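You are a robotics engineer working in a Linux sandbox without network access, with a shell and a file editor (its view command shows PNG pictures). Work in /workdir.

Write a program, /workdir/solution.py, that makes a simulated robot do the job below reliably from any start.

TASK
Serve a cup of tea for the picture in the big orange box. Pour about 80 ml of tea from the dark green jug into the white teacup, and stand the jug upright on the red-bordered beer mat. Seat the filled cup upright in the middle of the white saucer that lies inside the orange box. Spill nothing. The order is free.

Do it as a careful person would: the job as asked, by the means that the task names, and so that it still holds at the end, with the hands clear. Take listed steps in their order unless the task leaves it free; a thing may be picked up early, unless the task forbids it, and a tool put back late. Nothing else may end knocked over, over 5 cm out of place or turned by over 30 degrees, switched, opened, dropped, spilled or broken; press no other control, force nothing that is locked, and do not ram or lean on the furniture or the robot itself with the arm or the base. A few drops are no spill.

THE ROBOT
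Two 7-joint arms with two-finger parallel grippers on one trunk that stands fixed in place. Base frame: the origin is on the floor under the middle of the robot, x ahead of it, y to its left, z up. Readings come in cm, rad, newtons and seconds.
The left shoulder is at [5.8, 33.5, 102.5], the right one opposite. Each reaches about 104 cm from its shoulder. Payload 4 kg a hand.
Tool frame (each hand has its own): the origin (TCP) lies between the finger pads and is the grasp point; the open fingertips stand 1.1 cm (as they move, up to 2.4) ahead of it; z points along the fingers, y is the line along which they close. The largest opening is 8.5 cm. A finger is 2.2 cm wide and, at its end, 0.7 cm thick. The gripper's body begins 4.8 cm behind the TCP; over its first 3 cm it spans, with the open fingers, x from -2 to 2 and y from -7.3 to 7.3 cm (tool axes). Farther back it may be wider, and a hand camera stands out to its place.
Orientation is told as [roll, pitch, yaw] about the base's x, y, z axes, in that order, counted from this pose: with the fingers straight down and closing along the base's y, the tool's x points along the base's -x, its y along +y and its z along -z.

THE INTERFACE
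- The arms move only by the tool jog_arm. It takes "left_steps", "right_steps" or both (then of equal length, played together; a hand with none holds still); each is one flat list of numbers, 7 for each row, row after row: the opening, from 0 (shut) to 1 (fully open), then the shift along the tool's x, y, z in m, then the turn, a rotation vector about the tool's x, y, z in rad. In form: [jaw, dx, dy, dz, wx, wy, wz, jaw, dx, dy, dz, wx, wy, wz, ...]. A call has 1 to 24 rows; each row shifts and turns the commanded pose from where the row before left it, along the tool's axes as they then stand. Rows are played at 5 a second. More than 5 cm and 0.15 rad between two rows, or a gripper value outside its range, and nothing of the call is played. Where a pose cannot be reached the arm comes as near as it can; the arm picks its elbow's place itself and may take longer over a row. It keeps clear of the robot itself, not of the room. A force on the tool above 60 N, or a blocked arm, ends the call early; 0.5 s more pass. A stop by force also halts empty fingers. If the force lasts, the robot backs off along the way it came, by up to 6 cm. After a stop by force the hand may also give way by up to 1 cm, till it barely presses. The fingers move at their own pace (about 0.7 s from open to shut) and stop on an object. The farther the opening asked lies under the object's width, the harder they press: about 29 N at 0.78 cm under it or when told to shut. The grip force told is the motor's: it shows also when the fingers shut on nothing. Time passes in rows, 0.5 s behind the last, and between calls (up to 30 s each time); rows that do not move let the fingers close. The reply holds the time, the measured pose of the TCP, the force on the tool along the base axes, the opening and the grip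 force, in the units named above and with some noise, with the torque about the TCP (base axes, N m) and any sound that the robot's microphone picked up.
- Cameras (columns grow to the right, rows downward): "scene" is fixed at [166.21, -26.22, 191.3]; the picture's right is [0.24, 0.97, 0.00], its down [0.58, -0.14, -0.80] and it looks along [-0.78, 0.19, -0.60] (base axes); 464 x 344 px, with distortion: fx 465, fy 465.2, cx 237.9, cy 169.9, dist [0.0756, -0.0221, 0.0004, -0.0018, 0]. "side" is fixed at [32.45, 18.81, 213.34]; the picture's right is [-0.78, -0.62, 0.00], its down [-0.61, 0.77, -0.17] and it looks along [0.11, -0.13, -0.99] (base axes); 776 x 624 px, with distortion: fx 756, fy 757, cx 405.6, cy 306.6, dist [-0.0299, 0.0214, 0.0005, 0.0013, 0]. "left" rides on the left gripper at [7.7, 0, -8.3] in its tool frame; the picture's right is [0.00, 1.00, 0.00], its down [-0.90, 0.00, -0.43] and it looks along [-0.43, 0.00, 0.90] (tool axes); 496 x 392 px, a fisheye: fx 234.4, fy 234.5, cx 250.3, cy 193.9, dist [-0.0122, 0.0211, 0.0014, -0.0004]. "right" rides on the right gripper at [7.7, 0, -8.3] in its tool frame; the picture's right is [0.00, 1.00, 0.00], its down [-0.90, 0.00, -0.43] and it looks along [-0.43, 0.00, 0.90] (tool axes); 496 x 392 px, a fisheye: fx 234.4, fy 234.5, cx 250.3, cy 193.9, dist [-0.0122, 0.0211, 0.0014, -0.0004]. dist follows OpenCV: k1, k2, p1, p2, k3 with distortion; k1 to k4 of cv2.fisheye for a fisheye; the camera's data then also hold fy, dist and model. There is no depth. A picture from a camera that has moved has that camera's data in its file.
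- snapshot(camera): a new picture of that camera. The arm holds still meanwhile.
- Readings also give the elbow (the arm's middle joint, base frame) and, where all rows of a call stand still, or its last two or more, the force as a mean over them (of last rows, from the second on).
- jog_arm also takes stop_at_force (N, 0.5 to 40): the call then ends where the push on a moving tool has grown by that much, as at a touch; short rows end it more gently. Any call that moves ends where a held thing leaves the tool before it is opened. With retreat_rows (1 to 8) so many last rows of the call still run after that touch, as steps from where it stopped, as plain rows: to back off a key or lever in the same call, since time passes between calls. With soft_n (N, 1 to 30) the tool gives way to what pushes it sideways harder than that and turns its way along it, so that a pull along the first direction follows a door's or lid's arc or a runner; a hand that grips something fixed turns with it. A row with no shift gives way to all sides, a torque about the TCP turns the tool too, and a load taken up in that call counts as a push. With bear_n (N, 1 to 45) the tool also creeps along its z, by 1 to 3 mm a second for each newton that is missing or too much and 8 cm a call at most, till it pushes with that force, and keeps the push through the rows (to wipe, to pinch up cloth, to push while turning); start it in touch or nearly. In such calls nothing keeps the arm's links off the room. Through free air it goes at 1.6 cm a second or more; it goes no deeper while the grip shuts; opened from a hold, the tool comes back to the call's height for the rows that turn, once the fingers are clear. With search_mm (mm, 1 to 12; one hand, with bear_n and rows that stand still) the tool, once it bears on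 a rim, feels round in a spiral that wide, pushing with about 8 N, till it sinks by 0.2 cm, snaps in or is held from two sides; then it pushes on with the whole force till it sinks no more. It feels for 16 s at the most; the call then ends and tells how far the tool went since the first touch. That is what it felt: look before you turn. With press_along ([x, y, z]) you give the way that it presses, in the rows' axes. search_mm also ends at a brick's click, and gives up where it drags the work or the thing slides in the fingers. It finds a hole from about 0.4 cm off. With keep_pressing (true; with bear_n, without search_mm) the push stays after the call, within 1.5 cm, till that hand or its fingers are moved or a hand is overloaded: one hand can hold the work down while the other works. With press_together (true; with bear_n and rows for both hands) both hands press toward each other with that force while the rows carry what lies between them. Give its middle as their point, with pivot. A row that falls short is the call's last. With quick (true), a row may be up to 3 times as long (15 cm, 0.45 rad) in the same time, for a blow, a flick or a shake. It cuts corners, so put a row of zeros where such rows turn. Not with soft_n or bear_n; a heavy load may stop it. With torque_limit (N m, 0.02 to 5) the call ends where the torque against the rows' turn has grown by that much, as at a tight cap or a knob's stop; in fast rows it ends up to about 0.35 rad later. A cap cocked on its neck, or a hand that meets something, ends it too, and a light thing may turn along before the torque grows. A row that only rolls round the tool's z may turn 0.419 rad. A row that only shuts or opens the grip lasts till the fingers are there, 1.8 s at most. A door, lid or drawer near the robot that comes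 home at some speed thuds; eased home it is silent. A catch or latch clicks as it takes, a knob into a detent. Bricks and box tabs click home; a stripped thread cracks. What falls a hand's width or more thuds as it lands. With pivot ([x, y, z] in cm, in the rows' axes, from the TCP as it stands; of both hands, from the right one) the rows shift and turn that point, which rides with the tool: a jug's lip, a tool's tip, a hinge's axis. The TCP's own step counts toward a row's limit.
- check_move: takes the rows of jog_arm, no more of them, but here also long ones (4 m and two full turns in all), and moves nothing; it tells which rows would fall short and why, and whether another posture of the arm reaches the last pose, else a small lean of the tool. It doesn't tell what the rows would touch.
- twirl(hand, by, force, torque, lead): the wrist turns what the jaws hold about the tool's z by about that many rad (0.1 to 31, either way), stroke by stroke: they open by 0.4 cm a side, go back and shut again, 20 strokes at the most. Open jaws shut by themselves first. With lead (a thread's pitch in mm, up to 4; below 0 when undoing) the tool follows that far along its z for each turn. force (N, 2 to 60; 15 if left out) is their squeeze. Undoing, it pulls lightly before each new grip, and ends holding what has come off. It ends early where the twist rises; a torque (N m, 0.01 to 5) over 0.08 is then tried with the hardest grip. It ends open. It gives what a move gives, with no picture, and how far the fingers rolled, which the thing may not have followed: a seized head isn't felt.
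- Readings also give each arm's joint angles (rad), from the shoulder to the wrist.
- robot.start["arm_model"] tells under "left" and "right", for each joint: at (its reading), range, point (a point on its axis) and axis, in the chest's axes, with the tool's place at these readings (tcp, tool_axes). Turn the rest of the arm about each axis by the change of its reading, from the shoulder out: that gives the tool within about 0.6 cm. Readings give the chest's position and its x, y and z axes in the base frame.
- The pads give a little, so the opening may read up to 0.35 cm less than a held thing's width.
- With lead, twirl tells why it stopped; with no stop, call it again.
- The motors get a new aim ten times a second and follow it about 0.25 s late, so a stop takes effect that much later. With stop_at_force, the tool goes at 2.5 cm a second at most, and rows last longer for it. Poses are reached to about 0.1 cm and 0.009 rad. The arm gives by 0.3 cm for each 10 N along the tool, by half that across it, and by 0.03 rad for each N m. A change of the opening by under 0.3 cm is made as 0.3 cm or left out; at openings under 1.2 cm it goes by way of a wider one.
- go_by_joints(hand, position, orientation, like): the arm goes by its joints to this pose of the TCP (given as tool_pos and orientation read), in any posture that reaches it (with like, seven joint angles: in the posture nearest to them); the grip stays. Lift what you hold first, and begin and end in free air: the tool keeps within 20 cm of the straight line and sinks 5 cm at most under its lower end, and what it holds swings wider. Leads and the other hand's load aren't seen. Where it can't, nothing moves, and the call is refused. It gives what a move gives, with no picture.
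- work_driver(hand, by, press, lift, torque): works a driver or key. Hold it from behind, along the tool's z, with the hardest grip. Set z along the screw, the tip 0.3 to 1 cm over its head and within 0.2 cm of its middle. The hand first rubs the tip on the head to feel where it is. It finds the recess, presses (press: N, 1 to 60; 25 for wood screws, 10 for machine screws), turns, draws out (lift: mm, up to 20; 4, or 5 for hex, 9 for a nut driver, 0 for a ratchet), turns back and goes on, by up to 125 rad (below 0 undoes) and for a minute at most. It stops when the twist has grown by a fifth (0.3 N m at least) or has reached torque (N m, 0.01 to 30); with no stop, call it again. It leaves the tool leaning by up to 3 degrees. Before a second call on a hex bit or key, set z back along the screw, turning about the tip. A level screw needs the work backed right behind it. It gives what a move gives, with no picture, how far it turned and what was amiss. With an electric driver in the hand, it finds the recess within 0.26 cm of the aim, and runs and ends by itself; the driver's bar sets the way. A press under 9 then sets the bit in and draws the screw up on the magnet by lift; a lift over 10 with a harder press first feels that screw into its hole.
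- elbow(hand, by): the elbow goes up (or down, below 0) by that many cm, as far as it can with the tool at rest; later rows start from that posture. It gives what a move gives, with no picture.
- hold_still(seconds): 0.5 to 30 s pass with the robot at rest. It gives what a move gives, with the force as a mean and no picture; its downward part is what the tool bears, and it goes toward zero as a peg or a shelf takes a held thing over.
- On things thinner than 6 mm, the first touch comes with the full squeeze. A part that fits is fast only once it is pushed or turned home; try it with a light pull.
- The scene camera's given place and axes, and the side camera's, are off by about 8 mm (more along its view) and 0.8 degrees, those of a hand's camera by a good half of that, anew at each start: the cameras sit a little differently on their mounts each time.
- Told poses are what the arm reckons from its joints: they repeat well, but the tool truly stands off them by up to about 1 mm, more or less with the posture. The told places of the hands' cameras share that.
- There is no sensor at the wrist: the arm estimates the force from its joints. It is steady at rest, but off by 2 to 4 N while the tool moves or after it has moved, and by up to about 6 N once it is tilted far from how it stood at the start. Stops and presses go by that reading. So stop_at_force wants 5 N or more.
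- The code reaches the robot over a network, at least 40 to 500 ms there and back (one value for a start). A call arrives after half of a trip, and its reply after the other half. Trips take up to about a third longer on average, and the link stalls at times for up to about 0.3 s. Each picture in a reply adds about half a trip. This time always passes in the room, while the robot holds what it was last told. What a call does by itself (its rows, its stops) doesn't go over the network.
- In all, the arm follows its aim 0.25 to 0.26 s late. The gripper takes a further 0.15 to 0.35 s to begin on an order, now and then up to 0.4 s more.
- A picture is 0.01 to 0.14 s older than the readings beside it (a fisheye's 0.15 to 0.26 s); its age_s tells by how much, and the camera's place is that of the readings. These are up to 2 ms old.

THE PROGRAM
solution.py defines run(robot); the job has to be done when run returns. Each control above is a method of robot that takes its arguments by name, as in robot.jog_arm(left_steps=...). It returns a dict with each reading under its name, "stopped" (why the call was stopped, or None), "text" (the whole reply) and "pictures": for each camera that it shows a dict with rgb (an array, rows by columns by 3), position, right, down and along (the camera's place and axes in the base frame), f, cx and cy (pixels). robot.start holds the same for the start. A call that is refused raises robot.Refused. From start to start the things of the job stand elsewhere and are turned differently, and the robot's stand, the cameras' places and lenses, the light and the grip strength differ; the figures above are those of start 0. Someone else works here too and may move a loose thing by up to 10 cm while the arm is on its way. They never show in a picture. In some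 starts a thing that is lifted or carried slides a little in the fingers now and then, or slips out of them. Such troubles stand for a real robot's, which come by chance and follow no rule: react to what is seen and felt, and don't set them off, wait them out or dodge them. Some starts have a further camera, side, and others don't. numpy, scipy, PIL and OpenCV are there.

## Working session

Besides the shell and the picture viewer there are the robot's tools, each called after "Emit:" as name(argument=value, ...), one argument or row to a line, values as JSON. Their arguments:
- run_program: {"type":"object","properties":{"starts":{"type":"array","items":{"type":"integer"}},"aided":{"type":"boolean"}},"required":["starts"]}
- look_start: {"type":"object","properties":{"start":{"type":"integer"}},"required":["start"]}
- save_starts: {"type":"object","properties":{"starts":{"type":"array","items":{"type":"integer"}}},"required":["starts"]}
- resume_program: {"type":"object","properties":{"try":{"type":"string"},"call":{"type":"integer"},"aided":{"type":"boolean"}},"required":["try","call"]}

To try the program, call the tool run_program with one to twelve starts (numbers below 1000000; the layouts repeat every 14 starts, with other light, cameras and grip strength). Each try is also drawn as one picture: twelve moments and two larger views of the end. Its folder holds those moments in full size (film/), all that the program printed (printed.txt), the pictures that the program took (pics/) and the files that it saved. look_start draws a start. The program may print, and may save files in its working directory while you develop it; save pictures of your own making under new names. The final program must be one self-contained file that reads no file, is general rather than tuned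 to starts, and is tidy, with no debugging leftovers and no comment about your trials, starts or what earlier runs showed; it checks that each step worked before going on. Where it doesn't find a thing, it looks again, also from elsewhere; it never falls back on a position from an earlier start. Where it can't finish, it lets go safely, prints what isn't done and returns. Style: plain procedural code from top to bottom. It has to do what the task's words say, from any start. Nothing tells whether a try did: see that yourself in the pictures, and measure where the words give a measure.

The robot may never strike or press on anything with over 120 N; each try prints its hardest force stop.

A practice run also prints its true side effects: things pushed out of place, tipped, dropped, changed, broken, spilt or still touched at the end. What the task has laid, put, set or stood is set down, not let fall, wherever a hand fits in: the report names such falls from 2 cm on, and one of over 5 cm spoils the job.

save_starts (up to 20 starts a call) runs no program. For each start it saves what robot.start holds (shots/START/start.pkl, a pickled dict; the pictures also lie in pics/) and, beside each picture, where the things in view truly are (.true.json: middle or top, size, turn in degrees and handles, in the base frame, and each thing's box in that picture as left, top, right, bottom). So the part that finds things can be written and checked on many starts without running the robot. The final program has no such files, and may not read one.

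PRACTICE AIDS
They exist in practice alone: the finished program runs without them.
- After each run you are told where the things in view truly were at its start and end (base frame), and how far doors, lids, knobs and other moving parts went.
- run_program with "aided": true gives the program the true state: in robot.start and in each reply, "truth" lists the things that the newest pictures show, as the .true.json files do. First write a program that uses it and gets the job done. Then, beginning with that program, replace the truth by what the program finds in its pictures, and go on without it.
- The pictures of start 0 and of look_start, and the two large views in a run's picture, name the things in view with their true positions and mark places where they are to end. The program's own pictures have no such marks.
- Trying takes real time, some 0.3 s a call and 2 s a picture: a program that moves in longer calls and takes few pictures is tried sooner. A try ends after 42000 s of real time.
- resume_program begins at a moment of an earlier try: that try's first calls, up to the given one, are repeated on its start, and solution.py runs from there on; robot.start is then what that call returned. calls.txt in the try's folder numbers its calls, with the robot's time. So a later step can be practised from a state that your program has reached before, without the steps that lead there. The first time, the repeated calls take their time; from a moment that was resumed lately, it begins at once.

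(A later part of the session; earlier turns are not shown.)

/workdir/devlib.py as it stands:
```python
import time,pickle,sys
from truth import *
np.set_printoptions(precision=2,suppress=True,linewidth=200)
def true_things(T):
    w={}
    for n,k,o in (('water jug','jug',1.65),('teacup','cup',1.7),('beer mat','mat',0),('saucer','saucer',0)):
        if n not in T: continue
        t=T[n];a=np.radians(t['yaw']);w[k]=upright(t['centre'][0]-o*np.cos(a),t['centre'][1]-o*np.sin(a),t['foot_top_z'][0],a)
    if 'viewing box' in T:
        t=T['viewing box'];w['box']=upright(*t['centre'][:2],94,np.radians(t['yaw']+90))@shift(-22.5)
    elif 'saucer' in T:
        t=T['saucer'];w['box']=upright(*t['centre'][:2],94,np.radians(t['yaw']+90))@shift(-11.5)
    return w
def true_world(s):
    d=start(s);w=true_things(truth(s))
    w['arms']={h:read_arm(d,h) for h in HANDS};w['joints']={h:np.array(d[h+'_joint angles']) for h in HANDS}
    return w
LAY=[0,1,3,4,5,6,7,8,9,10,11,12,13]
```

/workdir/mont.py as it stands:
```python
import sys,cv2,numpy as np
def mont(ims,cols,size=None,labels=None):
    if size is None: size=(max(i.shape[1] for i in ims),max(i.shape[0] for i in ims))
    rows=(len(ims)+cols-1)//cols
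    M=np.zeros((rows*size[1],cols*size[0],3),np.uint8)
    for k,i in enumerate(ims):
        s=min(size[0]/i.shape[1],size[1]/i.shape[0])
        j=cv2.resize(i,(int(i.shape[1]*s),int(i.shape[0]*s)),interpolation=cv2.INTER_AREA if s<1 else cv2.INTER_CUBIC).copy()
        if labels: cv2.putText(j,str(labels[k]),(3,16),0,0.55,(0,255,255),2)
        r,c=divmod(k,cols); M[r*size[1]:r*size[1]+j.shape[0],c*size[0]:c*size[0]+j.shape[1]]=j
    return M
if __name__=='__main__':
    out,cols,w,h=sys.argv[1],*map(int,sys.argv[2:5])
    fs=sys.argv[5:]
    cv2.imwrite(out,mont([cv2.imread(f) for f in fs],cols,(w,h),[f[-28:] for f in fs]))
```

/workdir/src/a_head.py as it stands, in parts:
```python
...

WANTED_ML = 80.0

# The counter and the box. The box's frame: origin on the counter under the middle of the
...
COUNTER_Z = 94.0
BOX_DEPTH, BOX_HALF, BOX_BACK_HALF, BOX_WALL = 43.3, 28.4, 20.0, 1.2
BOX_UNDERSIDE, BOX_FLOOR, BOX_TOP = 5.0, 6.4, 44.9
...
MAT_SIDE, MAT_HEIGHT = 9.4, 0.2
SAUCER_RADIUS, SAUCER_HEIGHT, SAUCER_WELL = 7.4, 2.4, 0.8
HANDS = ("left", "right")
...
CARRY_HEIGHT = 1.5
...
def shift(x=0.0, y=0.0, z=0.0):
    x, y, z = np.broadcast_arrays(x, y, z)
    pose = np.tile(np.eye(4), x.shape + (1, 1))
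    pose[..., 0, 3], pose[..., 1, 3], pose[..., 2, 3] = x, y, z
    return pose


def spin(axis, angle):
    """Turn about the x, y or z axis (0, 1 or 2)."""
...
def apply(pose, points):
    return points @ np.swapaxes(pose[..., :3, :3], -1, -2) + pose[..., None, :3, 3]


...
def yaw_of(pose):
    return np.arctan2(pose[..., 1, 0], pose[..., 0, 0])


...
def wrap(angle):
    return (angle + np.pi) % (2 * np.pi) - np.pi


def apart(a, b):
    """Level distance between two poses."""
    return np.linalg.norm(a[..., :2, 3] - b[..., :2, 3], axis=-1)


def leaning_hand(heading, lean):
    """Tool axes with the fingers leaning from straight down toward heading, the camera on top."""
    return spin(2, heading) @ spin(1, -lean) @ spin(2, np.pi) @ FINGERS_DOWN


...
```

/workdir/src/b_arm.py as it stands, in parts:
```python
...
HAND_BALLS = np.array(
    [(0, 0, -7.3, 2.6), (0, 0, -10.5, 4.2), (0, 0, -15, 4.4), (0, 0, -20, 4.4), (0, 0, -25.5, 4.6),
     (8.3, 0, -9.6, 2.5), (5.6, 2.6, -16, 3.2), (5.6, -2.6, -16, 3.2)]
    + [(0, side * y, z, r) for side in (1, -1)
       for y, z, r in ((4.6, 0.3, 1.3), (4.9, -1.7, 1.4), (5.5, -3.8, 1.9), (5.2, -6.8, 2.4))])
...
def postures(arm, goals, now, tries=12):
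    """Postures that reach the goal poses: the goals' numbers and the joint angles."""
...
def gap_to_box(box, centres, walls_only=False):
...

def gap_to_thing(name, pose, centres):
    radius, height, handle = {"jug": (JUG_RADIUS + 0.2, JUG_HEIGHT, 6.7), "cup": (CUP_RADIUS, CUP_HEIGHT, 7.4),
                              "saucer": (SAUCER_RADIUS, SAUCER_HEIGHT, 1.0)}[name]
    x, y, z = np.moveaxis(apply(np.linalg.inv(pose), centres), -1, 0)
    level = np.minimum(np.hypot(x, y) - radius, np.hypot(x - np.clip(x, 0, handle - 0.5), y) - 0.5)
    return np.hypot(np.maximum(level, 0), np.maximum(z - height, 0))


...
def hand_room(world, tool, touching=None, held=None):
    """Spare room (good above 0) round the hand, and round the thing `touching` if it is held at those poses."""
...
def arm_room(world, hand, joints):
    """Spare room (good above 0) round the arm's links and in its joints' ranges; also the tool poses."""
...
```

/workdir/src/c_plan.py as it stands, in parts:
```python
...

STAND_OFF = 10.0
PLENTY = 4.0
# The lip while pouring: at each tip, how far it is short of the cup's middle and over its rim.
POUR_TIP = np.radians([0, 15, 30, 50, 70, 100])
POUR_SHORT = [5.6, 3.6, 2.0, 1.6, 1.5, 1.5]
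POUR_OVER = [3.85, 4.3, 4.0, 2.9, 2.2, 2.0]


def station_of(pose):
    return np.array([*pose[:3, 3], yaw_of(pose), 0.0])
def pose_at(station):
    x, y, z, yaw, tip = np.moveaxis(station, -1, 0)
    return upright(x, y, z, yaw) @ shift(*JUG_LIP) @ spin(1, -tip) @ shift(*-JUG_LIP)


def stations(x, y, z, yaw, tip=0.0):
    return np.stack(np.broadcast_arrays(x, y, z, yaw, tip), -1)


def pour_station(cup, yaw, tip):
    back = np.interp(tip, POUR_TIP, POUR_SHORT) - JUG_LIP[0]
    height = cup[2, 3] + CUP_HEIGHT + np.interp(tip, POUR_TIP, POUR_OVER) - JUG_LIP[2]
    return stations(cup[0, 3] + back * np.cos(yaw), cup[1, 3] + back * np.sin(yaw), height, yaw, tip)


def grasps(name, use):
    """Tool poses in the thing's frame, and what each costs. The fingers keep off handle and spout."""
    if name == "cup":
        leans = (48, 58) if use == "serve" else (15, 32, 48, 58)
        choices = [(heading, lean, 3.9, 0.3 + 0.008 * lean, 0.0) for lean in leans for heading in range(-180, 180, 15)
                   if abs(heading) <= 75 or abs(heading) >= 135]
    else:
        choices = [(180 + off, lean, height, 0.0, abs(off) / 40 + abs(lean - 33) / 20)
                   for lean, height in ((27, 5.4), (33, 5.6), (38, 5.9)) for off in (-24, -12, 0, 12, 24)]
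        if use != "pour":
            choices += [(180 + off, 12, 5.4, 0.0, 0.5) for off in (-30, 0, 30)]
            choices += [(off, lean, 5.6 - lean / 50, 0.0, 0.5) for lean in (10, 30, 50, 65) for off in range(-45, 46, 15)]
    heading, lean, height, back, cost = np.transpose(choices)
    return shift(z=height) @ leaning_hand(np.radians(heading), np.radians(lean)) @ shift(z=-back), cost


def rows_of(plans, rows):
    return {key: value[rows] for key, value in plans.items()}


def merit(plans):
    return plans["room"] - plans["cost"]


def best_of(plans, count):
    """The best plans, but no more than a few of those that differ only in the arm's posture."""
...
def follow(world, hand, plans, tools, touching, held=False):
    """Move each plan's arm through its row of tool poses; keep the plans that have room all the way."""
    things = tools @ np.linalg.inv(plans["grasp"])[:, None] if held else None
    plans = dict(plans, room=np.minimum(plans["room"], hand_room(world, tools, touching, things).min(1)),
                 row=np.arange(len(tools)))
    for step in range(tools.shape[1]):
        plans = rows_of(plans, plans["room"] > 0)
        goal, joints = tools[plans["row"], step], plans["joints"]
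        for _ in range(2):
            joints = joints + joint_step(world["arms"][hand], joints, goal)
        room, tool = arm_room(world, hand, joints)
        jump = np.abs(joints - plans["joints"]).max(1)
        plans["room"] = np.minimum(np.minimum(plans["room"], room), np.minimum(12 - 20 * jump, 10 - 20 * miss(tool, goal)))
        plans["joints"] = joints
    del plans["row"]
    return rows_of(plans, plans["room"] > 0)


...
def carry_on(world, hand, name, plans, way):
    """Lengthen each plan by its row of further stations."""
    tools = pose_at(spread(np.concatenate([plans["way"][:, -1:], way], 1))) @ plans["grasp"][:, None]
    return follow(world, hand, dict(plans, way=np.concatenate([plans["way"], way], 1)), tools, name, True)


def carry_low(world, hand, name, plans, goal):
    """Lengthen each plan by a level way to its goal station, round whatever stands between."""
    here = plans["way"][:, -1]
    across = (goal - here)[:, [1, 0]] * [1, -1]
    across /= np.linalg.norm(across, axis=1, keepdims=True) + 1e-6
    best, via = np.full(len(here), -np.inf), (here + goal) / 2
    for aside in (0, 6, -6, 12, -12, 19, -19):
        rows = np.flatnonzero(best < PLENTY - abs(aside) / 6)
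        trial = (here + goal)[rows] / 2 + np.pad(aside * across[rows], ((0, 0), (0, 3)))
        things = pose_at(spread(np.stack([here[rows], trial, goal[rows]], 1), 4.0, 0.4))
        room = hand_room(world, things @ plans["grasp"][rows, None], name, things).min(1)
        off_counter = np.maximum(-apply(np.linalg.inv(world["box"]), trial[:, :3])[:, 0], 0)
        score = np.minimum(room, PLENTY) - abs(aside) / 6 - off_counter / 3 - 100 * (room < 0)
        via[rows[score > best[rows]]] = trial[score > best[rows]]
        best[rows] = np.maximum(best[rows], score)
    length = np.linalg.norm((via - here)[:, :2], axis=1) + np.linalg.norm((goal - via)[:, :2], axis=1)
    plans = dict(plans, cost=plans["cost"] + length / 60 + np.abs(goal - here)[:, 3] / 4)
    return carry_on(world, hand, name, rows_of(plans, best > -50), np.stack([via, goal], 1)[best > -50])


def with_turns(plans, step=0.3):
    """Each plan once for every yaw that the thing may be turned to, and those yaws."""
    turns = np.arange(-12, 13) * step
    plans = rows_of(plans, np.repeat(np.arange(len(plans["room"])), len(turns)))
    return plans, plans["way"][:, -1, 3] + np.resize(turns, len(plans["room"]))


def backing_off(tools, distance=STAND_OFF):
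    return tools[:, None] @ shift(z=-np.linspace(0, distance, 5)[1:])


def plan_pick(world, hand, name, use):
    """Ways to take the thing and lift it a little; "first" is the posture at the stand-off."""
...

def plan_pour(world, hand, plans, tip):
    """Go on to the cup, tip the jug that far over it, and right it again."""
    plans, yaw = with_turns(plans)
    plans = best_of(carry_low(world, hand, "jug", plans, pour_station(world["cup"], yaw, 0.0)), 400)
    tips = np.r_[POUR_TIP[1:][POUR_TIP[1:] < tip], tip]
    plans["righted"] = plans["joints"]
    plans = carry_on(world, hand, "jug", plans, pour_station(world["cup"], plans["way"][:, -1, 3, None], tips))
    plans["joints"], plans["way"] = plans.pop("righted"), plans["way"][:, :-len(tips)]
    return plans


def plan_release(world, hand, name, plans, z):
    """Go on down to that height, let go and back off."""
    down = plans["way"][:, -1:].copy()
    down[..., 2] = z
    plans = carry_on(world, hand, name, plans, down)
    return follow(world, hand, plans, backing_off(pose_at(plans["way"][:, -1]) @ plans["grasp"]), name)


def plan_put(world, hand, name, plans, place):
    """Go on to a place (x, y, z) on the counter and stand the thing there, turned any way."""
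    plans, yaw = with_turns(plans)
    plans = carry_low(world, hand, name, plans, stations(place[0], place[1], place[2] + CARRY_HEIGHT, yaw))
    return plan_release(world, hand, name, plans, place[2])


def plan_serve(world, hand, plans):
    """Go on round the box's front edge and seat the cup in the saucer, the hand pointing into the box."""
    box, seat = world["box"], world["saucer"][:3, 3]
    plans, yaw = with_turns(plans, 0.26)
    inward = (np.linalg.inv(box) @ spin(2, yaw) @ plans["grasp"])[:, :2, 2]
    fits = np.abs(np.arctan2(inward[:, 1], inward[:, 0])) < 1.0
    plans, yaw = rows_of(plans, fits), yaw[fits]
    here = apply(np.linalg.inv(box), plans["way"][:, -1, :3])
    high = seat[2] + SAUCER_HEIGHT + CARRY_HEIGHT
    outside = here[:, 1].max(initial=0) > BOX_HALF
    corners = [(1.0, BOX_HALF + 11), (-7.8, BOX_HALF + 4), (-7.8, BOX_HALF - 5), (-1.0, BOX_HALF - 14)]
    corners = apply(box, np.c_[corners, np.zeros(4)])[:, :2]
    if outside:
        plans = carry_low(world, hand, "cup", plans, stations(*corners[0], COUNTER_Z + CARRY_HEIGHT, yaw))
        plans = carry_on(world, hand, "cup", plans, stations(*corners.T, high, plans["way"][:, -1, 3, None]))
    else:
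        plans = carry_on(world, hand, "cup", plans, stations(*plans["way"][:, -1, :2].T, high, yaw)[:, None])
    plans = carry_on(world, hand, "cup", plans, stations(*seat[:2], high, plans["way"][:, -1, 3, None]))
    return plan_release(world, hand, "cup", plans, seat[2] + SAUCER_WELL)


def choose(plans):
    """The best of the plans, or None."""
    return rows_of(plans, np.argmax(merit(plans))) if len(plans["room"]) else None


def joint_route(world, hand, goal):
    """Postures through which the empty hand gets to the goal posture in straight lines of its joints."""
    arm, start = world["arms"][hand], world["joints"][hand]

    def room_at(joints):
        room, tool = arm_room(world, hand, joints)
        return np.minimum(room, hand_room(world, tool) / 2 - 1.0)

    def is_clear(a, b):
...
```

```bash
cd /workdir && python - <<'E'
import re
s=open('src/c_plan.py').read()
s=s.replace('''        plans = rows_of(plans, plans["room"] > 0)
        goal,''','''        plans = rows_of(plans, plans["room"] > world["margin"])
        goal,''').replace('''    return rows_of(plans, plans["room"] > 0)
''','''    return rows_of(plans, plans["room"] > world["margin"])
''').replace('- 100 * (room < 0)','- 100 * (room < world["margin"])')
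s=s.replace('''def backing_off(tools, distance=STAND_OFF):
    return tools[:, None] @ shift(z=-np.linspace(0, distance, 5)[1:])
''','''def backing_off(tools):
    """Rows of poses in which the hand draws back along its fingers, then rises over the height of the things."""
    back = tools[:, None] @ shift(z=-np.linspace(0, STAND_OFF, 5)[1:])
    rise = np.maximum(COUNTER_Z + CLEAR_HEIGHT + 2.5 - back[:, -1:, 2, 3], 0)
    return np.concatenate([back, shift(z=rise * [0.5, 1.0]) @ back[:, -1:]], 1)
''').replace('STAND_OFF = 10.0\n','STAND_OFF = 10.0\nCLEAR_HEIGHT = 11.0\n')
i=s.index('def plan_pour');j=s.index('def plan_release')
s=s[:i]+'''def plan_pour(world, hand, plans):
    """Go on to the cup, tip the jug over it as far as may be needed, and right it again."""
    plans, yaw = with_turns(plans)
    plans = best_of(carry_low(world, hand, "jug", plans, pour_station(world["cup"], yaw, 0.0)), 400)
    plans["righted"] = plans["joints"]
    plans = carry_on(world, hand, "jug", plans, pour_station(world["cup"], plans["way"][:, -1, 3, None], POUR_TIP[1:]))
    plans["joints"], plans["way"] = plans.pop("righted"), plans["way"][:, :1 - len(POUR_TIP)]
    return plans


'''+s[j:]
s=s.replace('[0, 15, 30, 50, 70, 100]','[0, 15, 30, 50, 70, 86]')
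i=s.index('def plan_put');j=s.index('def joint_route')
s=s[:i]+'''def plan_put(world, hand, name, plans, place):
    """Go on to a place (x, y, z) on the counter and stand the thing there, turned any way."""
    plans, yaw = with_turns(plans)
    plans = carry_low(world, hand, name, plans, stations(place[0], place[1], place[2] + CARRY_HEIGHT, yaw))
    return plan_release(world, hand, name, plans, place[2])


def plan_serve(world, hand, plans, seat):
    """Go on round the box's front edge and seat the cup, the hand pointing into the box."""
    plans, yaw = with_turns(plans, 0.26)
    inward = (np.linalg.inv(world["box"]) @ spin(2, yaw) @ plans["grasp"])[:, :2, 2]
    fits = np.abs(np.arctan2(inward[:, 1], inward[:, 0])) < 1.0
    plans, yaw = rows_of(plans, fits), yaw[fits]
    if not fits.any():
        return plans
    here = plans["way"][0, -1]
    x, y, _ = apply(np.linalg.inv(world["box"]), here[None, :3])[0]
    corners = apply(world["box"], np.c_[ROUND_THE_EDGE * [1, np.sign(y)], np.zeros(4)])[:, :2]
    if x > 0 and abs(y) > BOX_HALF:
        plans = carry_low(world, hand, "cup", plans, stations(*corners[0], here[2], yaw))
        yaw = plans["way"][:, -1, 3]
    else:
        corners = np.r_[[here[:2]], corners[ROUND_THE_EDGE[:, 1] < abs(y) - 1] if x < 0 else corners[:0]]
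        plans["cost"] = plans["cost"] + np.abs(yaw - plans["way"][:, -1, 3])
    high = seat[2] - SAUCER_WELL + SAUCER_HEIGHT + CARRY_HEIGHT
    plans = carry_on(world, hand, "cup", plans, stations(*np.r_[corners, [seat[:2]]].T, high, yaw[:, None]))
    return plan_release(world, hand, "cup", plans, seat[2])


def goal_of(world, job):
    """Where (x, y, z) the foot of the job's thing is to stand."""
    if job["onto"] is None:
        return job["place"]
    return world[job["onto"]][:3, 3] + [0, 0, MAT_HEIGHT if job["onto"] == "mat" else SAUCER_WELL]


def plan_job(world, hand, job, plans):
    """Go on from the lifted thing to the end of the job."""
    plans = best_of(plans, 60)
    if job["use"] == "serve":
        return plan_serve(world, hand, plans, goal_of(world, job))
    if job["use"] == "pour":
        plans = best_of(plan_pour(world, hand, plans), 40)
    return plan_put(world, hand, job["thing"], plans, goal_of(world, job))


def choose(plans):
    """The best of the plans, or None."""
    return rows_of(plans, np.argmax(merit(plans))) if len(plans["room"]) else None


def next_goal(world):
    """What is to be done next, and how many of the task's three goals are met before that."""
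    if world["ml"] < ENOUGH_ML:
        return {"thing": "jug", "use": "pour", "onto": "mat"}, 0
    if apart(world["jug"], world["mat"]) > 1.3:
        return {"thing": "jug", "use": "move", "onto": "mat"}, 1
    if apart(world["cup"], world["saucer"]) > 0.7:
        return {"thing": "cup", "use": "serve", "onto": "saucer"}, 2
    return None, 3


def with_hand(world, job):
    """The job with the hand that does it best and that hand's plan, or None."""
    found = []
    for hand in HANDS:
        plan = choose(plan_job(world, hand, job, plan_pick(world, hand, job["thing"], job["use"])))
        found += [dict(job, hand=hand, plan=plan)] if plan else []
    return max(found, key=lambda option: merit(option["plan"]), default=None)


def after(world, job):
    """The world as it would be after the job."""
    return {**world, job["thing"]: pose_at(job["plan"]["way"][-1]), "ml": WANTED_ML if job["use"] == "pour" else world["ml"]}


def prospects(world):
    """The first job on the straight way to the end, and how many goals can be met on that way."""
    goal, met = next_goal(world)
    job = goal and with_hand(world, goal)
    if not job and met == 0:
        job = with_hand(world, dict(goal, onto=None, place=world["jug"][:3, 3]))
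    return (job, prospects(after(world, job))[1]) if job else (None, met)


def rearrangements(world):
    """Jobs that stand the cup or the jug on a free spot near by, the nearest spots first."""
    side = np.sign((np.linalg.inv(world["box"]) @ world["jug"])[1, 3])
    spots = world["box"] @ shift(*(np.array(list(itertools.product((4, 12, 20), range(40, 73, 8)))) * [1, side]).T)
    picks = {(name, hand): best_of(plan_pick(world, hand, name, "move"), 30) for name in ("cup", "jug") for hand in HANDS}
    options = [(apart(spot, world[name]) + 8 * (name == "jug"), name, spot) for name, other in (("cup", "jug"), ("jug", "cup"))
               for spot in spots if min(apart(spot, world[other]) - 3, apart(spot, world["mat"])) > 11]
    for _, name, spot in sorted(options, key=lambda option: option[0]):
        job = {"thing": name, "use": "move", "onto": None, "place": spot[:3, 3]}
        for hand in HANDS:
            plans = plan_put(world, hand, name, picks[name, hand], job["place"])
            for _ in range(1 if name == "cup" else 4):
                plan = choose(plans)
                if plan:
                    yield dict(job, hand=hand, plan=plan)
                    plans = rows_of(plans, np.abs(wrap(plans["way"][:, -1, 3] - plan["way"][-1, 3])) > 0.8)


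def next_job(world):
    """The job to do now: straight on if that leads to the end, else one that makes room."""
    best, most = None, next_goal(world)[1]
    for margin in (0.7, 0.0):
        world = dict(world, margin=margin, other_makes_way=True)
        job, met = prospects(world)
        others = ((other, prospects(after(world, other))[1]) for other in rearrangements(world))
        for job, met in itertools.chain([(job, met)], others):
            if met > most:
                best, most = job, met
            if most == 3:
                return best
        if best:
            return best
    return None


def plan_vantage(world, hand, target, leans, distance):
    """Postures from which the hand's camera sees the target past the box, and how good each is."""
    heading, lean = (np.radians(values.ravel()) for values in np.meshgrid(np.arange(0, 360, 20), leans))
    tools = shift(*target) @ leaning_hand(heading, lean) @ shift(z=-distance)
    clear = np.flatnonzero(line_of_sight(world, (tools @ world["seat"][hand])[:, :3, 3], target + [0, 0, 4]) > 4)
    which, joints = postures(world["arms"][hand], tools[clear], world["joints"][hand])
    room, tool = arm_room(world, hand, joints)
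    room = np.minimum(room, hand_room(world, tool))
    cost = np.abs(joints - world["joints"][hand]).max(1) / 2 + 4 * np.abs(lean[clear][which] - np.radians(leans[0]))
    return joints[room > 1.5], (np.minimum(room, 5) - cost)[room > 1.5]


'''+s[j:]
s=s.replace('''        return np.minimum(room, hand_room(world, tool) / 2 - 1.0)''','''        lowest = (apply(tool, HAND_BALLS[:, :3])[..., 2] - HAND_BALLS[:, 3]).min(1)
        return np.minimum(np.minimum(room, hand_room(world, tool) / 2 - 1.0), lowest - COUNTER_Z - CLEAR_HEIGHT + 1)''')
s=s.replace('''POUR_OVER = [3.85, 4.3, 4.0, 2.9, 2.2, 2.0]
''','''POUR_OVER = [3.85, 4.3, 4.0, 2.9, 2.2, 2.0]
# The cup's way from beside the box into it, in the box's frame.
ROUND_THE_EDGE = np.array([(1.0, 11), (-7.8, 4), (-7.8, -5), (-1.0, -14)]) + [0, BOX_HALF]
''')
open('src/c_plan.py','w').write(s)
s=open('src/b_arm.py').read()
s=s.replace('''def gap_to_thing''','''def line_of_sight(world, eyes, points):
    """How far the lines from the eyes to the points keep off the box."""
    line = eyes[..., None, :] + (points - eyes)[..., None, :] * np.linspace(0, 1, 30)[:, None]
    return gap_to_box(world["box"], line).min(-1)


def gap_to_thing''',1)
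open('src/b_arm.py','w').write(s)
s=open('src/a_head.py').read()
s=s.replace('WANTED_ML = 80.0\n','WANTED_ML, ENOUGH_ML = 80.0, 73.0\n')
open('src/a_head.py','w').write(s)
E
cat > p2.py <<'E'
exec(open('dv.py').read())
def sim(w,label):
    w['ml']=0;out=[];t=time.time();low=9
    for _ in range(6):
        if next_goal(w)[0] is None: break
        j=next_job(w)
        if j is None: out.append('STUCK');break
        out.append('%s:%s %s>%s %.1f'%(j['hand'][0],j['use'],j['thing'],j['onto'] or apply(np.linalg.inv(w['box']),j['place'][None])[0,:2].round(),j['plan']['room']));w=after(w,j)
    print(label,' | '.join(out),'%.0fs'%(time.time()-t),flush=True)
if __name__=='__main__':
  for s in LAY[int(sys.argv[1])::2]: sim(true_world(s),s)
E
export OMP_NUM_THREADS=1 OPENBLAS_NUM_THREADS=1; python p2.py 0 > my/o0.txt 2>&1 & python p2.py 1 > my/o1.txt 2>&1; wait; cat my/o0.txt my/o1.txt
```

```text
Still running in the background as job /tmp/bash_jobs.1000/d75de031f13a (pid 3270).
```

```bash
cd /workdir && cat my/o0.txt my/o1.txt; ps aux | grep p2.py | head
```

```text
0 l:move jug>[ 4. 72.] 4.0 | l:pour jug>mat 1.8 | l:serve cup>saucer 1.7 21s
3 l:pour jug>mat 1.8 | l:serve cup>saucer 1.9 1s
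5 l:pour jug>mat 2.4 | r:serve cup>saucer 1.8 2s
7 l:pour jug>mat 2.4 | r:serve cup>saucer 1.4 2s
9 l:move cup>[20. 40.] 4.0 | l:pour jug>mat 1.7 | STUCK 248s
11 l:pour jug>mat 3.0 | r:serve cup>saucer 0.1 219s
1 l:pour jug>mat 2.5 | STUCK 294s
agent     3401  0.0  0.0   4320  2648 ?        S    05:21   0:00 grep p2.py
```

```bash
cd /workdir && kill -- -$(cat /tmp/bash_jobs.1000/d75de031f13a/pid); python - <<'E'
s=open('src/c_plan.py').read()
i=s.index('def plan_serve');j=s.index('def goal_of')
s=s[:i]+'''def plan_serve(world, hand, plans, seat):
    """Go on round the box's front edge and seat the cup; it may be turned on every leg."""
    if not len(plans["room"]):
        return plans
    here = plans["way"][0, -1]
    x, y, _ = apply(np.linalg.inv(world["box"]), here[None, :3])[0]
    corners = apply(world["box"], np.c_[ROUND_THE_EDGE * [1, np.sign(y)], np.zeros(4)])[:, :2]
    high = seat[2] - SAUCER_WELL + SAUCER_HEIGHT + CARRY_HEIGHT
    if x > 0 and abs(y) > BOX_HALF:
        plans, yaw = with_turns(plans, 0.3, 9)
        plans = carry_low(world, hand, "cup", plans, stations(*corners[0], here[2], yaw))
    else:
        corners = np.r_[[here[:2]], corners[(ROUND_THE_EDGE[:, 1] < abs(y) - 1) & (x < 0)]]
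    for corner in [*corners, seat[:2]]:
        plans, yaw = with_turns(best_of(plans, 150), 0.25, 2)
        plans["cost"] = plans["cost"] + np.abs(yaw - plans["way"][:, -1, 3]) / 3
        plans = carry_on(world, hand, "cup", plans, stations(*corner, high, yaw)[:, None])
        if TRACE: print(len(plans["room"]), plans["room"].max(initial=0).round(1), end=" | ")
    return plan_release(world, hand, "cup", plans, seat[2])


'''+s[j:]
s=s.replace('def with_turns(plans, step=0.3):','def with_turns(plans, step=0.3, count=12):').replace('np.arange(-12, 13) * step','np.arange(-count, count + 1) * step')
s=s.replace('''        leans = (48, 58) if use == "serve" else (15, 32, 48, 58)
        choices = [(heading, lean, 3.9, 0.3 + 0.008 * lean, 0.0) for lean in leans for heading in range(-180, 180, 15)
                   if abs(heading) <= 75 or abs(heading) >= 135]''','''        choices = [(heading, lean, 3.9, 0.3 + 0.008 * lean, abs(lean - 50) / 50) for lean in (15, 32, 46, 58)
                   for heading in range(-180, 180, 15) if abs(heading) <= 75 or abs(heading) >= 135]''')
s=s.replace('PLENTY = 4.0\n','PLENTY = 4.0\nTRACE = False\n')
open('src/c_plan.py','w').write(s)
E
cat > p3.py <<'E'
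exec(open('dv.py').read())
TRACE=True
for s in LAY:
    w=true_world(s);w.update(other_makes_way=True,margin=0.0,ml=80,jug=w['mat'])
    for h in HANDS:
        t=time.time();job=next_goal(w)[0];print(s,h[0],end=' ')
        b=choose(plan_job(w,h,job,plan_pick(w,h,'cup','serve')))
        print(b and (round(b['room'],1),round(np.degrees(np.arccos(-b['grasp'][2,2]))),b['way'][2:,3].round(1)),'%.1fs'%(time.time()-t))
E
OMP_NUM_THREADS=1 python p3.py
```

```text
0 l 665 4.0 | 645 4.0 | 385 4.0 | 459 3.3 | 129 2.2 | (np.float64(2.2), 46, array([-3. , -3. , -3. , -2.7, -2.7, -2.7, -3.2, -3.2])) 0.7s
0 r 609 4.0 | 693 3.9 | 666 3.8 | 686 3.5 | 569 3.5 | (np.float64(2.2), 46, array([-3. , -3. , -3.2, -3.2, -3. , -3. , -3. , -3. ])) 0.7s
1 l 715 4.0 | 393 4.0 | 128 2.0 | 61 1.5 | 0 0.0 | None 0.6s
1 r 105 1.6 | 56 0.3 | 121 0.3 | 223 0.3 | 91 0.0 | (np.float64(0.0), 46, array([-1.7, -1.7, -2. , -2. , -2. , -1.5, -1.5, -1.5])) 0.4s
3 l 699 4.0 | 376 3.3 | 267 3.0 | 374 1.9 | 7 0.2 | None 0.6s
3 r 663 4.0 | 672 4.0 | 529 3.4 | 529 2.7 | 277 2.7 | (np.float64(2.2), 46, array([-2.4, -2.4, -2.4, -1.9, -1.9, -1.9, -1.9, -1.9])) 0.7s
4 l 646 4.0 | 0 0.0 | 0 0.0 | 0 0.0 | 0 0.0 | None 0.5s
4 r 651 4.0 | 0 0.0 | 0 0.0 | 0 0.0 | 0 0.0 | None 0.5s
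5 l 692 4.0 | 624 4.0 | 493 3.7 | 420 2.1 | 22 1.7 | (np.float64(1.6), 58, array([-2.9, -3. , -3.3, -3.3, -3. , -3. , -3.3, -3.3])) 0.7s
5 r 633 4.0 | 743 4.0 | 594 3.9 | 606 3.1 | 564 3.1 | (np.float64(2.2), 46, array([-3. , -3.3, -3.6, -3.6, -3.1, -3.1, -3.1, -3.1])) 0.7s
6 l 724 4.0 | 328 3.3 | 117 2.0 | 89 1.9 | 0 0.0 | None 0.6s
6 r 563 3.8 | 723 3.6 | 592 3.5 | 602 3.2 | 285 3.2 | (np.float64(2.2), 46, array([-2.5, -2.7, -2.9, -2.7, -2.4, -2.4, -2.4, -2.4])) 0.6s
7 l 701 4.0 | 176 4.0 | 110 1.9 | 133 1.9 | 0 0.0 | None 0.6s
7 r 617 4.0 | 156 2.7 | 440 2.7 | 438 2.7 | 300 2.7 | (np.float64(2.2), 46, array([-1.1, -1.3, -1.8, -1.8, -1.3, -1. , -1. , -1. ])) 0.6s
8 l 715 4.0 | 244 2.4 | 43 1.9 | 29 1.8 | 0 0.0 | None 0.6s
8 r 65 2.5 | 251 2.0 | 681 2.0 | 609 2.0 | 522 2.0 | (np.float64(1.9), 46, array([-2.5, -2.7, -2.9, -2.7, -2.7, -2.7, -2.7, -2.7])) 0.5s
9 l 692 4.0 | 167 2.6 | 9 0.8 | 0 0.0 | 0 0.0 | None 0.5s
9 r None 0.1s
10 l 656 4.0 | 327 4.0 | 116 3.9 | 107 2.0 | 42 1.9 | (np.float64(1.9), 46, array([0.2, 0.1, 0.3, 0.8, 1.3, 1.3, 0.8, 0.8])) 0.6s
10 r 578 4.0 | 438 3.7 | 114 3.3 | 194 2.2 | 321 2.2 | (np.float64(2.1), 46, array([0.2, 0.1, 0.3, 0.8, 1.3, 1.3, 1.3, 1.3])) 0.6s
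11 l 715 4.0 | 142 3.1 | 6 0.3 | 0 0.0 | 0 0.0 | None 0.5s
11 r 608 4.0 | 302 3.3 | 446 1.9 | 458 1.9 | 119 1.2 | (np.float64(1.1), 46, array([-1.5, -1.6, -1.6, -1.6, -1.6, -1.4, -1.4, -1.4])) 0.6s
12 l 721 4.0 | 169 2.4 | 69 1.9 | 89 1.8 | 0 0.0 | None 0.6s
12 r 70 1.8 | 240 1.8 | 575 1.8 | 410 1.8 | 516 1.8 | (np.float64(1.6), 58, array([-2.4, -2.6, -2.6, -2.8, -2.8, -2.8, -2.8, -2.8])) 0.4s
13 l 597 4.0 | 0 0.0 | 0 0.0 | 0 0.0 | 0 0.0 | None 0.4s
13 r 623 4.0 | 0 0.0 | 0 0.0 | 0 0.0 | 0 0.0 | None 0.5s
```

```bash
cd /workdir && cat > p4.py <<'E'
exec(open('dv.py').read())
for s in LAY:
    w=true_world(s);w.update(other_makes_way=True,margin=0.0);B=np.linalg.inv(w['box'])
    print(s,'yaw',round(np.degrees(yaw_of(w['box']))),'shoulders',apply(B,np.array([w['arms'][h]['points'][1] for h in HANDS])).round().tolist(),'base',B[:2,3].round(),{n:(B@w[n])[:2,3].round().tolist() for n in ('jug','cup','mat')})
E
python p4.py
```

```text
0 yaw 0 shoulders [[-45.0, 67.0, 8.0], [-44.0, 1.0, 8.0]] base [-50.  34.] {'jug': [7.0, 71.0], 'cup': [11.0, 45.0], 'mat': [30.0, 40.0]}
1 yaw 0 shoulders [[-24.0, 69.0, 8.0], [-24.0, 2.0, 8.0]] base [-30.  36.] {'jug': [4.0, 54.0], 'cup': [25.0, 46.0], 'mat': [42.0, 66.0]}
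3 yaw 45 shoulders [[-13.0, 74.0, 8.0], [-59.0, 27.0, 8.0]] base [-40.  55.] {'jug': [4.0, 65.0], 'cup': [9.0, 42.0], 'mat': [16.0, 76.0]}
4 yaw -45 shoulders [[-60.0, 70.0, 8.0], [-13.0, 22.0, 8.0]] base [-41.  42.] {'jug': [10.0, 69.0], 'cup': [0.0, 49.0], 'mat': [26.0, 43.0]}
5 yaw 0 shoulders [[-40.0, 79.0, 8.0], [-39.0, 12.0, 8.0]] base [-46.  46.] {'jug': [18.0, 74.0], 'cup': [8.0, 51.0], 'mat': [38.0, 46.0]}
6 yaw 45 shoulders [[-17.0, 68.0, 8.0], [-65.0, 21.0, 8.0]] base [-45.  49.] {'jug': [20.0, 78.0], 'cup': [9.0, 42.0], 'mat': [20.0, 69.0]}
7 yaw 0 shoulders [[-35.0, 65.0, 8.0], [-34.0, -1.0, 8.0]] base [-40.  32.] {'jug': [25.0, 72.0], 'cup': [4.0, 41.0], 'mat': [21.0, 40.0]}
8 yaw 45 shoulders [[-18.0, 60.0, 8.0], [-65.0, 12.0, 8.0]] base [-46.  40.] {'jug': [2.0, 57.0], 'cup': [18.0, 49.0], 'mat': [15.0, 75.0]}
9 yaw 45 shoulders [[-17.0, 45.0, 8.0], [-65.0, -2.0, 8.0]] base [-46.  26.] {'jug': [14.0, 57.0], 'cup': [14.0, 35.0], 'mat': [42.0, 65.0]}
10 yaw 0 shoulders [[-41.0, 63.0, 8.0], [-40.0, -3.0, 8.0]] base [-47.  30.] {'jug': [27.0, 75.0], 'cup': [5.0, 43.0], 'mat': [28.0, 46.0]}
11 yaw 0 shoulders [[-28.0, 68.0, 8.0], [-29.0, 2.0, 8.0]] base [-34.  35.] {'jug': [25.0, 50.0], 'cup': [6.0, 41.0], 'mat': [21.0, 39.0]}
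12 yaw 45 shoulders [[-13.0, 64.0, 8.0], [-60.0, 16.0, 8.0]] base [-41.  44.] {'jug': [9.0, 76.0], 'cup': [27.0, 51.0], 'mat': [20.0, 68.0]}
13 yaw -45 shoulders [[-59.0, 73.0, 8.0], [-13.0, 25.0, 8.0]] base [-40.  44.] {'jug': [1.0, 81.0], 'cup': [12.0, 45.0], 'mat': [21.0, 70.0]}
```

Emit:
look_start(
  start=4,
)

```text
time_s: 0.0
left_tool_pos: [37.54, -2.47, 121.33]
left_orientation: [0.0, 0.0, 0.0]
left_contact_force: [0.0, 0.0, 0.0]
left_ft_torque: [0.0, 0.0, 0.0]
left_width: 8.51
left_grasp_force: 0.1
left_joint angles: [0.92, 0.449, 0.176, 0.735, -0.082, 1.962, 2.349]
left_elbow: [17.59, 18.72, 140.29]
right_tool_pos: [30.48, -34.39, 121.26]
right_orientation: [0.0, 0.002, 0.0]
right_contact_force: [0.0, 0.0, 0.0]
right_ft_torque: [0.0, 0.0, 0.0]
right_width: 8.51
right_grasp_force: 0.1
right_joint angles: [-1.347, -0.25, -0.878, 1.429, -0.199, 1.869, -2.716]
right_elbow: [2.81, -22.58, 143.11]
chest position: [-0.01, 0.0, 102.48]
chest axes: [[1.0, 0.0002, 0.0], [-0.0002, 1.0, 0.0], [0.0, 0.0, 1.0]]
pictures: runs/015_start4/pics/000_scene.png, runs/015_start4/pics/000_right.png, runs/015_start4/pics/000_left.png, runs/015_start4/pics/000_side.png
```

```bash
cd /workdir && python mont.py my/a.png 2 776 624 runs/015_start4/pics/000_scene.png runs/015_start4/pics/000_side.png shots/13/pics/000_scene.png shots/13/pics/000_side.png
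```

```text
(no output)
```

View /workdir/my/a.png

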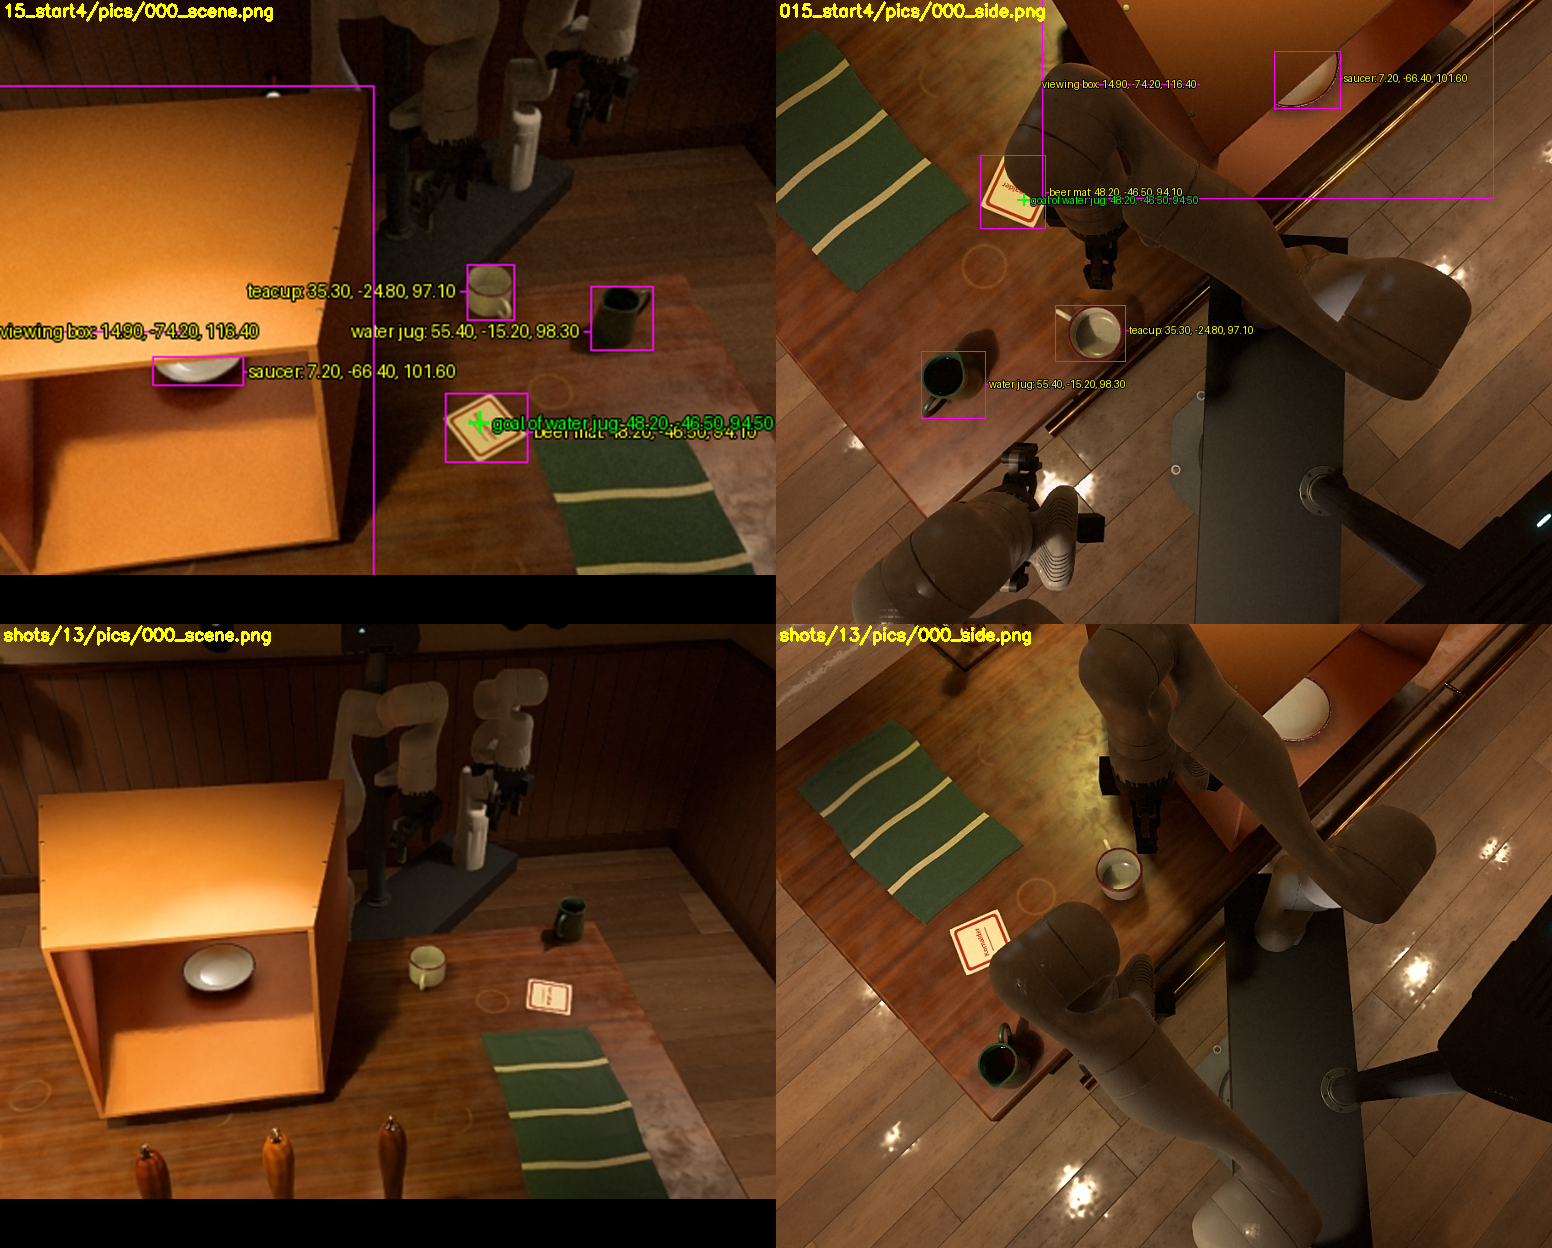

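```bash
cd /workdir && python - <<'E'
s=open('src/c_plan.py').read()
i=s.index('def plan_serve');j=s.index('def goal_of')
s=s[:i]+'''def plan_serve(world, hand, plans, seat, route):
    """Go on along that route into the box and seat the cup; it may be turned on every leg."""
    if not len(plans["room"]):
        return plans
    here = plans["way"][0, -1, :3]
    x, y, z = apply(np.linalg.inv(world["box"]), here[None])[0]
    corners = np.r_[apply(world["box"], np.array(route) * [1, np.sign(y), 1]), [[*seat[:2], COUNTER_Z + SERVE_HEIGHT]]]
    if x > 0 and abs(y) > BOX_HALF and z < SERVE_HEIGHT - 1:
        plans, yaw = with_turns(plans, 0.3, 9)
        plans = carry_low(world, hand, "cup", plans, stations(*corners[0, :2], here[2], yaw))
    else:
        legs = np.diff(corners, axis=0)
        part = np.clip(((here - corners[:-1]) * legs).sum(1) / (legs * legs).sum(1), 0, 1)
        ahead = np.linalg.norm(corners[:-1] + part[:, None] * legs - here, axis=1).argmin() + 1
        corners = np.r_[[[*here[:2], max(here[2], corners[-1, 2])]], corners[ahead:]]
    for corner in corners:
        plans, yaw = with_turns(best_of(plans, 100), 0.3, 3)
        plans["cost"] = plans["cost"] + np.abs(yaw - plans["way"][:, -1, 3]) / 3
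        plans = carry_on(world, hand, "cup", plans, stations(*corner, yaw)[:, None])
        if TRACE: print('%d:%.1f' % (len(plans["room"]), plans["room"].max(initial=0)), end=" ")
    return plan_release(world, hand, "cup", plans, seat[2])


'''+s[j:]
s=s.replace('''ROUND_THE_EDGE = np.array([(1.0, 11), (-7.8, 4), (-7.8, -5), (-1.0, -14)]) + [0, BOX_HALF]''','''SERVE_HEIGHT = BOX_FLOOR + SAUCER_HEIGHT + CARRY_HEIGHT''')
open('src/c_plan.py','w').write(s)
E
cat > p3.py <<'E'
exec(open('dv.py').read())
TRACE=True;L=SERVE_HEIGHT
R={'low':[(1,39.4,L),(-7.8,32.4,L),(-7.8,23.4,L),(-1,14.4,L)],
'mid':[(3,42,L),(3,42,24),(-7.8,32.4,24),(-7.8,23.4,24),(0,10,24),(4,4,L)],
'hi':[(3,42,L),(3,42,36),(-7.8,32.4,38),(-7.8,20,38),(-7.8,4,30),(0,0,L)],
'wide':[(1,44,L),(-14,48,L),(-30,38,L),(-32,20,L),(-20,2,L),(-3,-2,L)],
'top':[(6,44,L),(6,44,48),(6,24,48),(2,6,48),(-9,-2,48),(-9,-2,28),(0,-2,L)]}
for s in map(int,sys.argv[1:]):
    w=true_world(s);w.update(other_makes_way=True,margin=0.0,ml=80,jug=w['mat'])
    for h in HANDS:
      P=best_of(plan_pick(w,h,'cup','serve'),60)
      for k,r in R.items():
        t=time.time();job=next_goal(w)[0];print(s,h[0],k,end=' ')
        b=choose(plan_serve(w,h,P,goal_of(w,job),r))
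        print(b and '=> %.1f %d %s'%(b['room'],round(np.degrees(np.arccos(-b['grasp'][2,2]))),b['way'][2:,3].round(1)),'%.1fs'%(time.time()-t))
print(w['arms']['right']['low'],w['arms']['right']['high'])
E
OMP_NUM_THREADS=1 python p3.py 1 4 9 11 13
```

```text
1 l low 630:4.0 316:4.0 164:1.9 145:1.4 0:0.0 None 0.5s
1 l mid 624:4.0 550:4.0 284:4.0 67:1.0 0:0.0 0:0.0 0:0.0 None 0.5s
1 l hi 624:4.0 403:4.0 314:4.0 50:1.0 60:0.8 0:0.0 0:0.0 None 0.5s
1 l wide 611:4.0 626:4.0 0:0.0 0:0.0 0:0.0 0:0.0 0:0.0 None 0.5s
1 l top 602:4.0 140:4.0 0:0.0 0:0.0 0:0.0 0:0.0 0:0.0 0:0.0 None 0.5s
1 r low 123:1.6 63:0.3 172:0.3 368:0.3 80:0.0 => 0.0 46 [-1.9 -2.  -2.  -2.  -2.  -1.4 -1.4 -1.4] 0.3s
1 r mid 238:2.4 288:2.4 0:0.0 0:0.0 0:0.0 0:0.0 0:0.0 None 0.2s
1 r hi 238:2.4 187:2.4 0:0.0 0:0.0 0:0.0 0:0.0 0:0.0 None 0.3s
1 r wide 149:2.4 118:2.4 0:0.0 0:0.0 0:0.0 0:0.0 0:0.0 None 0.2s
1 r top 232:2.4 128:2.3 0:0.0 0:0.0 0:0.0 0:0.0 0:0.0 0:0.0 None 0.3s
4 l low 491:4.0 0:0.0 0:0.0 0:0.0 0:0.0 None 0.4s
4 l mid 488:4.0 292:4.0 0:0.0 0:0.0 0:0.0 0:0.0 0:0.0 None 0.4s
4 l hi 488:4.0 129:4.0 114:4.0 0:0.0 0:0.0 0:0.0 0:0.0 None 0.4s
4 l wide 528:4.0 558:4.0 260:3.7 0:0.0 0:0.0 0:0.0 0:0.0 None 0.5s
4 l top 457:4.0 0:0.0 0:0.0 0:0.0 0:0.0 0:0.0 0:0.0 0:0.0 None 0.4s
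4 r low 544:4.0 2:0.7 0:0.0 0:0.0 0:0.0 None 0.4s
4 r mid 563:4.0 279:4.0 111:1.7 97:1.6 0:0.0 0:0.0 0:0.0 None 0.4s
4 r hi 563:4.0 44:3.3 1:0.0 0:0.0 0:0.0 0:0.0 0:0.0 None 0.4s
4 r wide 550:4.0 445:4.0 17:1.5 79:1.1 8:0.5 0:0.0 0:0.0 None 0.5s
4 r top 555:4.0 0:0.0 0:0.0 0:0.0 0:0.0 0:0.0 0:0.0 0:0.0 None 0.4s
9 l low 593:4.0 168:2.3 31:0.8 0:0.0 0:0.0 None 0.4s
9 l mid 564:4.0 206:4.0 315:2.7 35:0.6 0:0.0 0:0.0 0:0.0 None 0.5s
9 l hi 564:4.0 60:3.0 63:1.5 48:0.7 21:0.7 0:0.0 0:0.0 None 0.4s
9 l wide 570:4.0 0:0.0 0:0.0 0:0.0 0:0.0 0:0.0 0:0.0 None 0.4s
9 l top 539:4.0 8:3.0 0:0.0 0:0.0 0:0.0 0:0.0 0:0.0 0:0.0 None 0.4s
9 r low None 0.0s
9 r mid None 0.0s
9 r hi None 0.0s
9 r wide None 0.0s
9 r top None 0.0s
11 l low 622:4.0 168:3.1 110:1.9 158:1.9 0:0.0 None 0.5s
11 l mid 608:4.0 534:4.0 175:3.8 62:1.6 0:0.0 0:0.0 0:0.0 None 0.5s
11 l hi 608:4.0 395:4.0 162:4.0 48:1.3 52:1.0 66:0.7 108:0.7 => 0.7 46 [-1.5 -1.6 -1.6 -1.6 -1.3 -0.7 -1.  -1.  -0.4 -0.4] 0.5s
11 l wide 600:4.0 629:4.0 230:3.3 52:0.7 0:0.0 0:0.0 0:0.0 None 0.5s
11 l top 609:4.0 126:4.0 0:0.0 0:0.0 0:0.0 0:0.0 0:0.0 0:0.0 None 0.4s
11 r low 523:4.0 171:2.8 279:1.9 448:1.9 114:1.3 => 1.3 46 [-1.5 -1.6 -1.9 -1.9 -1.9 -1.3 -1.3 -1.3] 0.5s
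11 r mid 536:4.0 383:4.0 32:0.8 6:0.7 0:0.0 0:0.0 0:0.0 None 0.4s
11 r hi 536:4.0 161:3.5 8:0.6 0:0.0 0:0.0 0:0.0 0:0.0 None 0.4s
11 r wide 547:4.0 402:4.0 0:0.0 0:0.0 0:0.0 0:0.0 0:0.0 None 0.4s
11 r top 500:4.0 14:1.7 0:0.0 0:0.0 0:0.0 0:0.0 0:0.0 0:0.0 None 0.4s
13 l low 445:4.0 0:0.0 0:0.0 0:0.0 0:0.0 None 0.3s
13 l mid 467:4.0 375:4.0 0:0.0 0:0.0 0:0.0 0:0.0 0:0.0 None 0.4s
13 l hi 467:4.0 181:4.0 28:2.1 0:0.0 0:0.0 0:0.0 0:0.0 None 0.4s
13 l wide 505:4.0 572:4.0 178:2.0 0:0.0 0:0.0 0:0.0 0:0.0 None 0.5s
13 l top 464:4.0 0:0.0 0:0.0 0:0.0 0:0.0 0:0.0 0:0.0 0:0.0 None 0.4s
13 r low 530:4.0 1:0.1 0:0.0 0:0.0 0:0.0 None 0.3s
13 r mid 540:4.0 87:4.0 69:2.0 15:0.6 0:0.0 0:0.0 0:0.0 None 0.4s
13 r hi 540:4.0 19:3.5 0:0.0 0:0.0 0:0.0 0:0.0 0:0.0 None 0.4s
13 r wide 494:4.0 308:4.0 6:1.2 27:1.2 3:0.2 0:0.0 0:0.0 None 0.4s
13 r top 526:4.0 0:0.0 0:0.0 0:0.0 0:0.0 0:0.0 0:0.0 0:0.0 None 0.3s
[-3.05 -2.2  -3.05  0.2  -3.05 -2.04 -3.05] [3.05 2.2  3.05 2.53 3.05 2.04 3.05]
```

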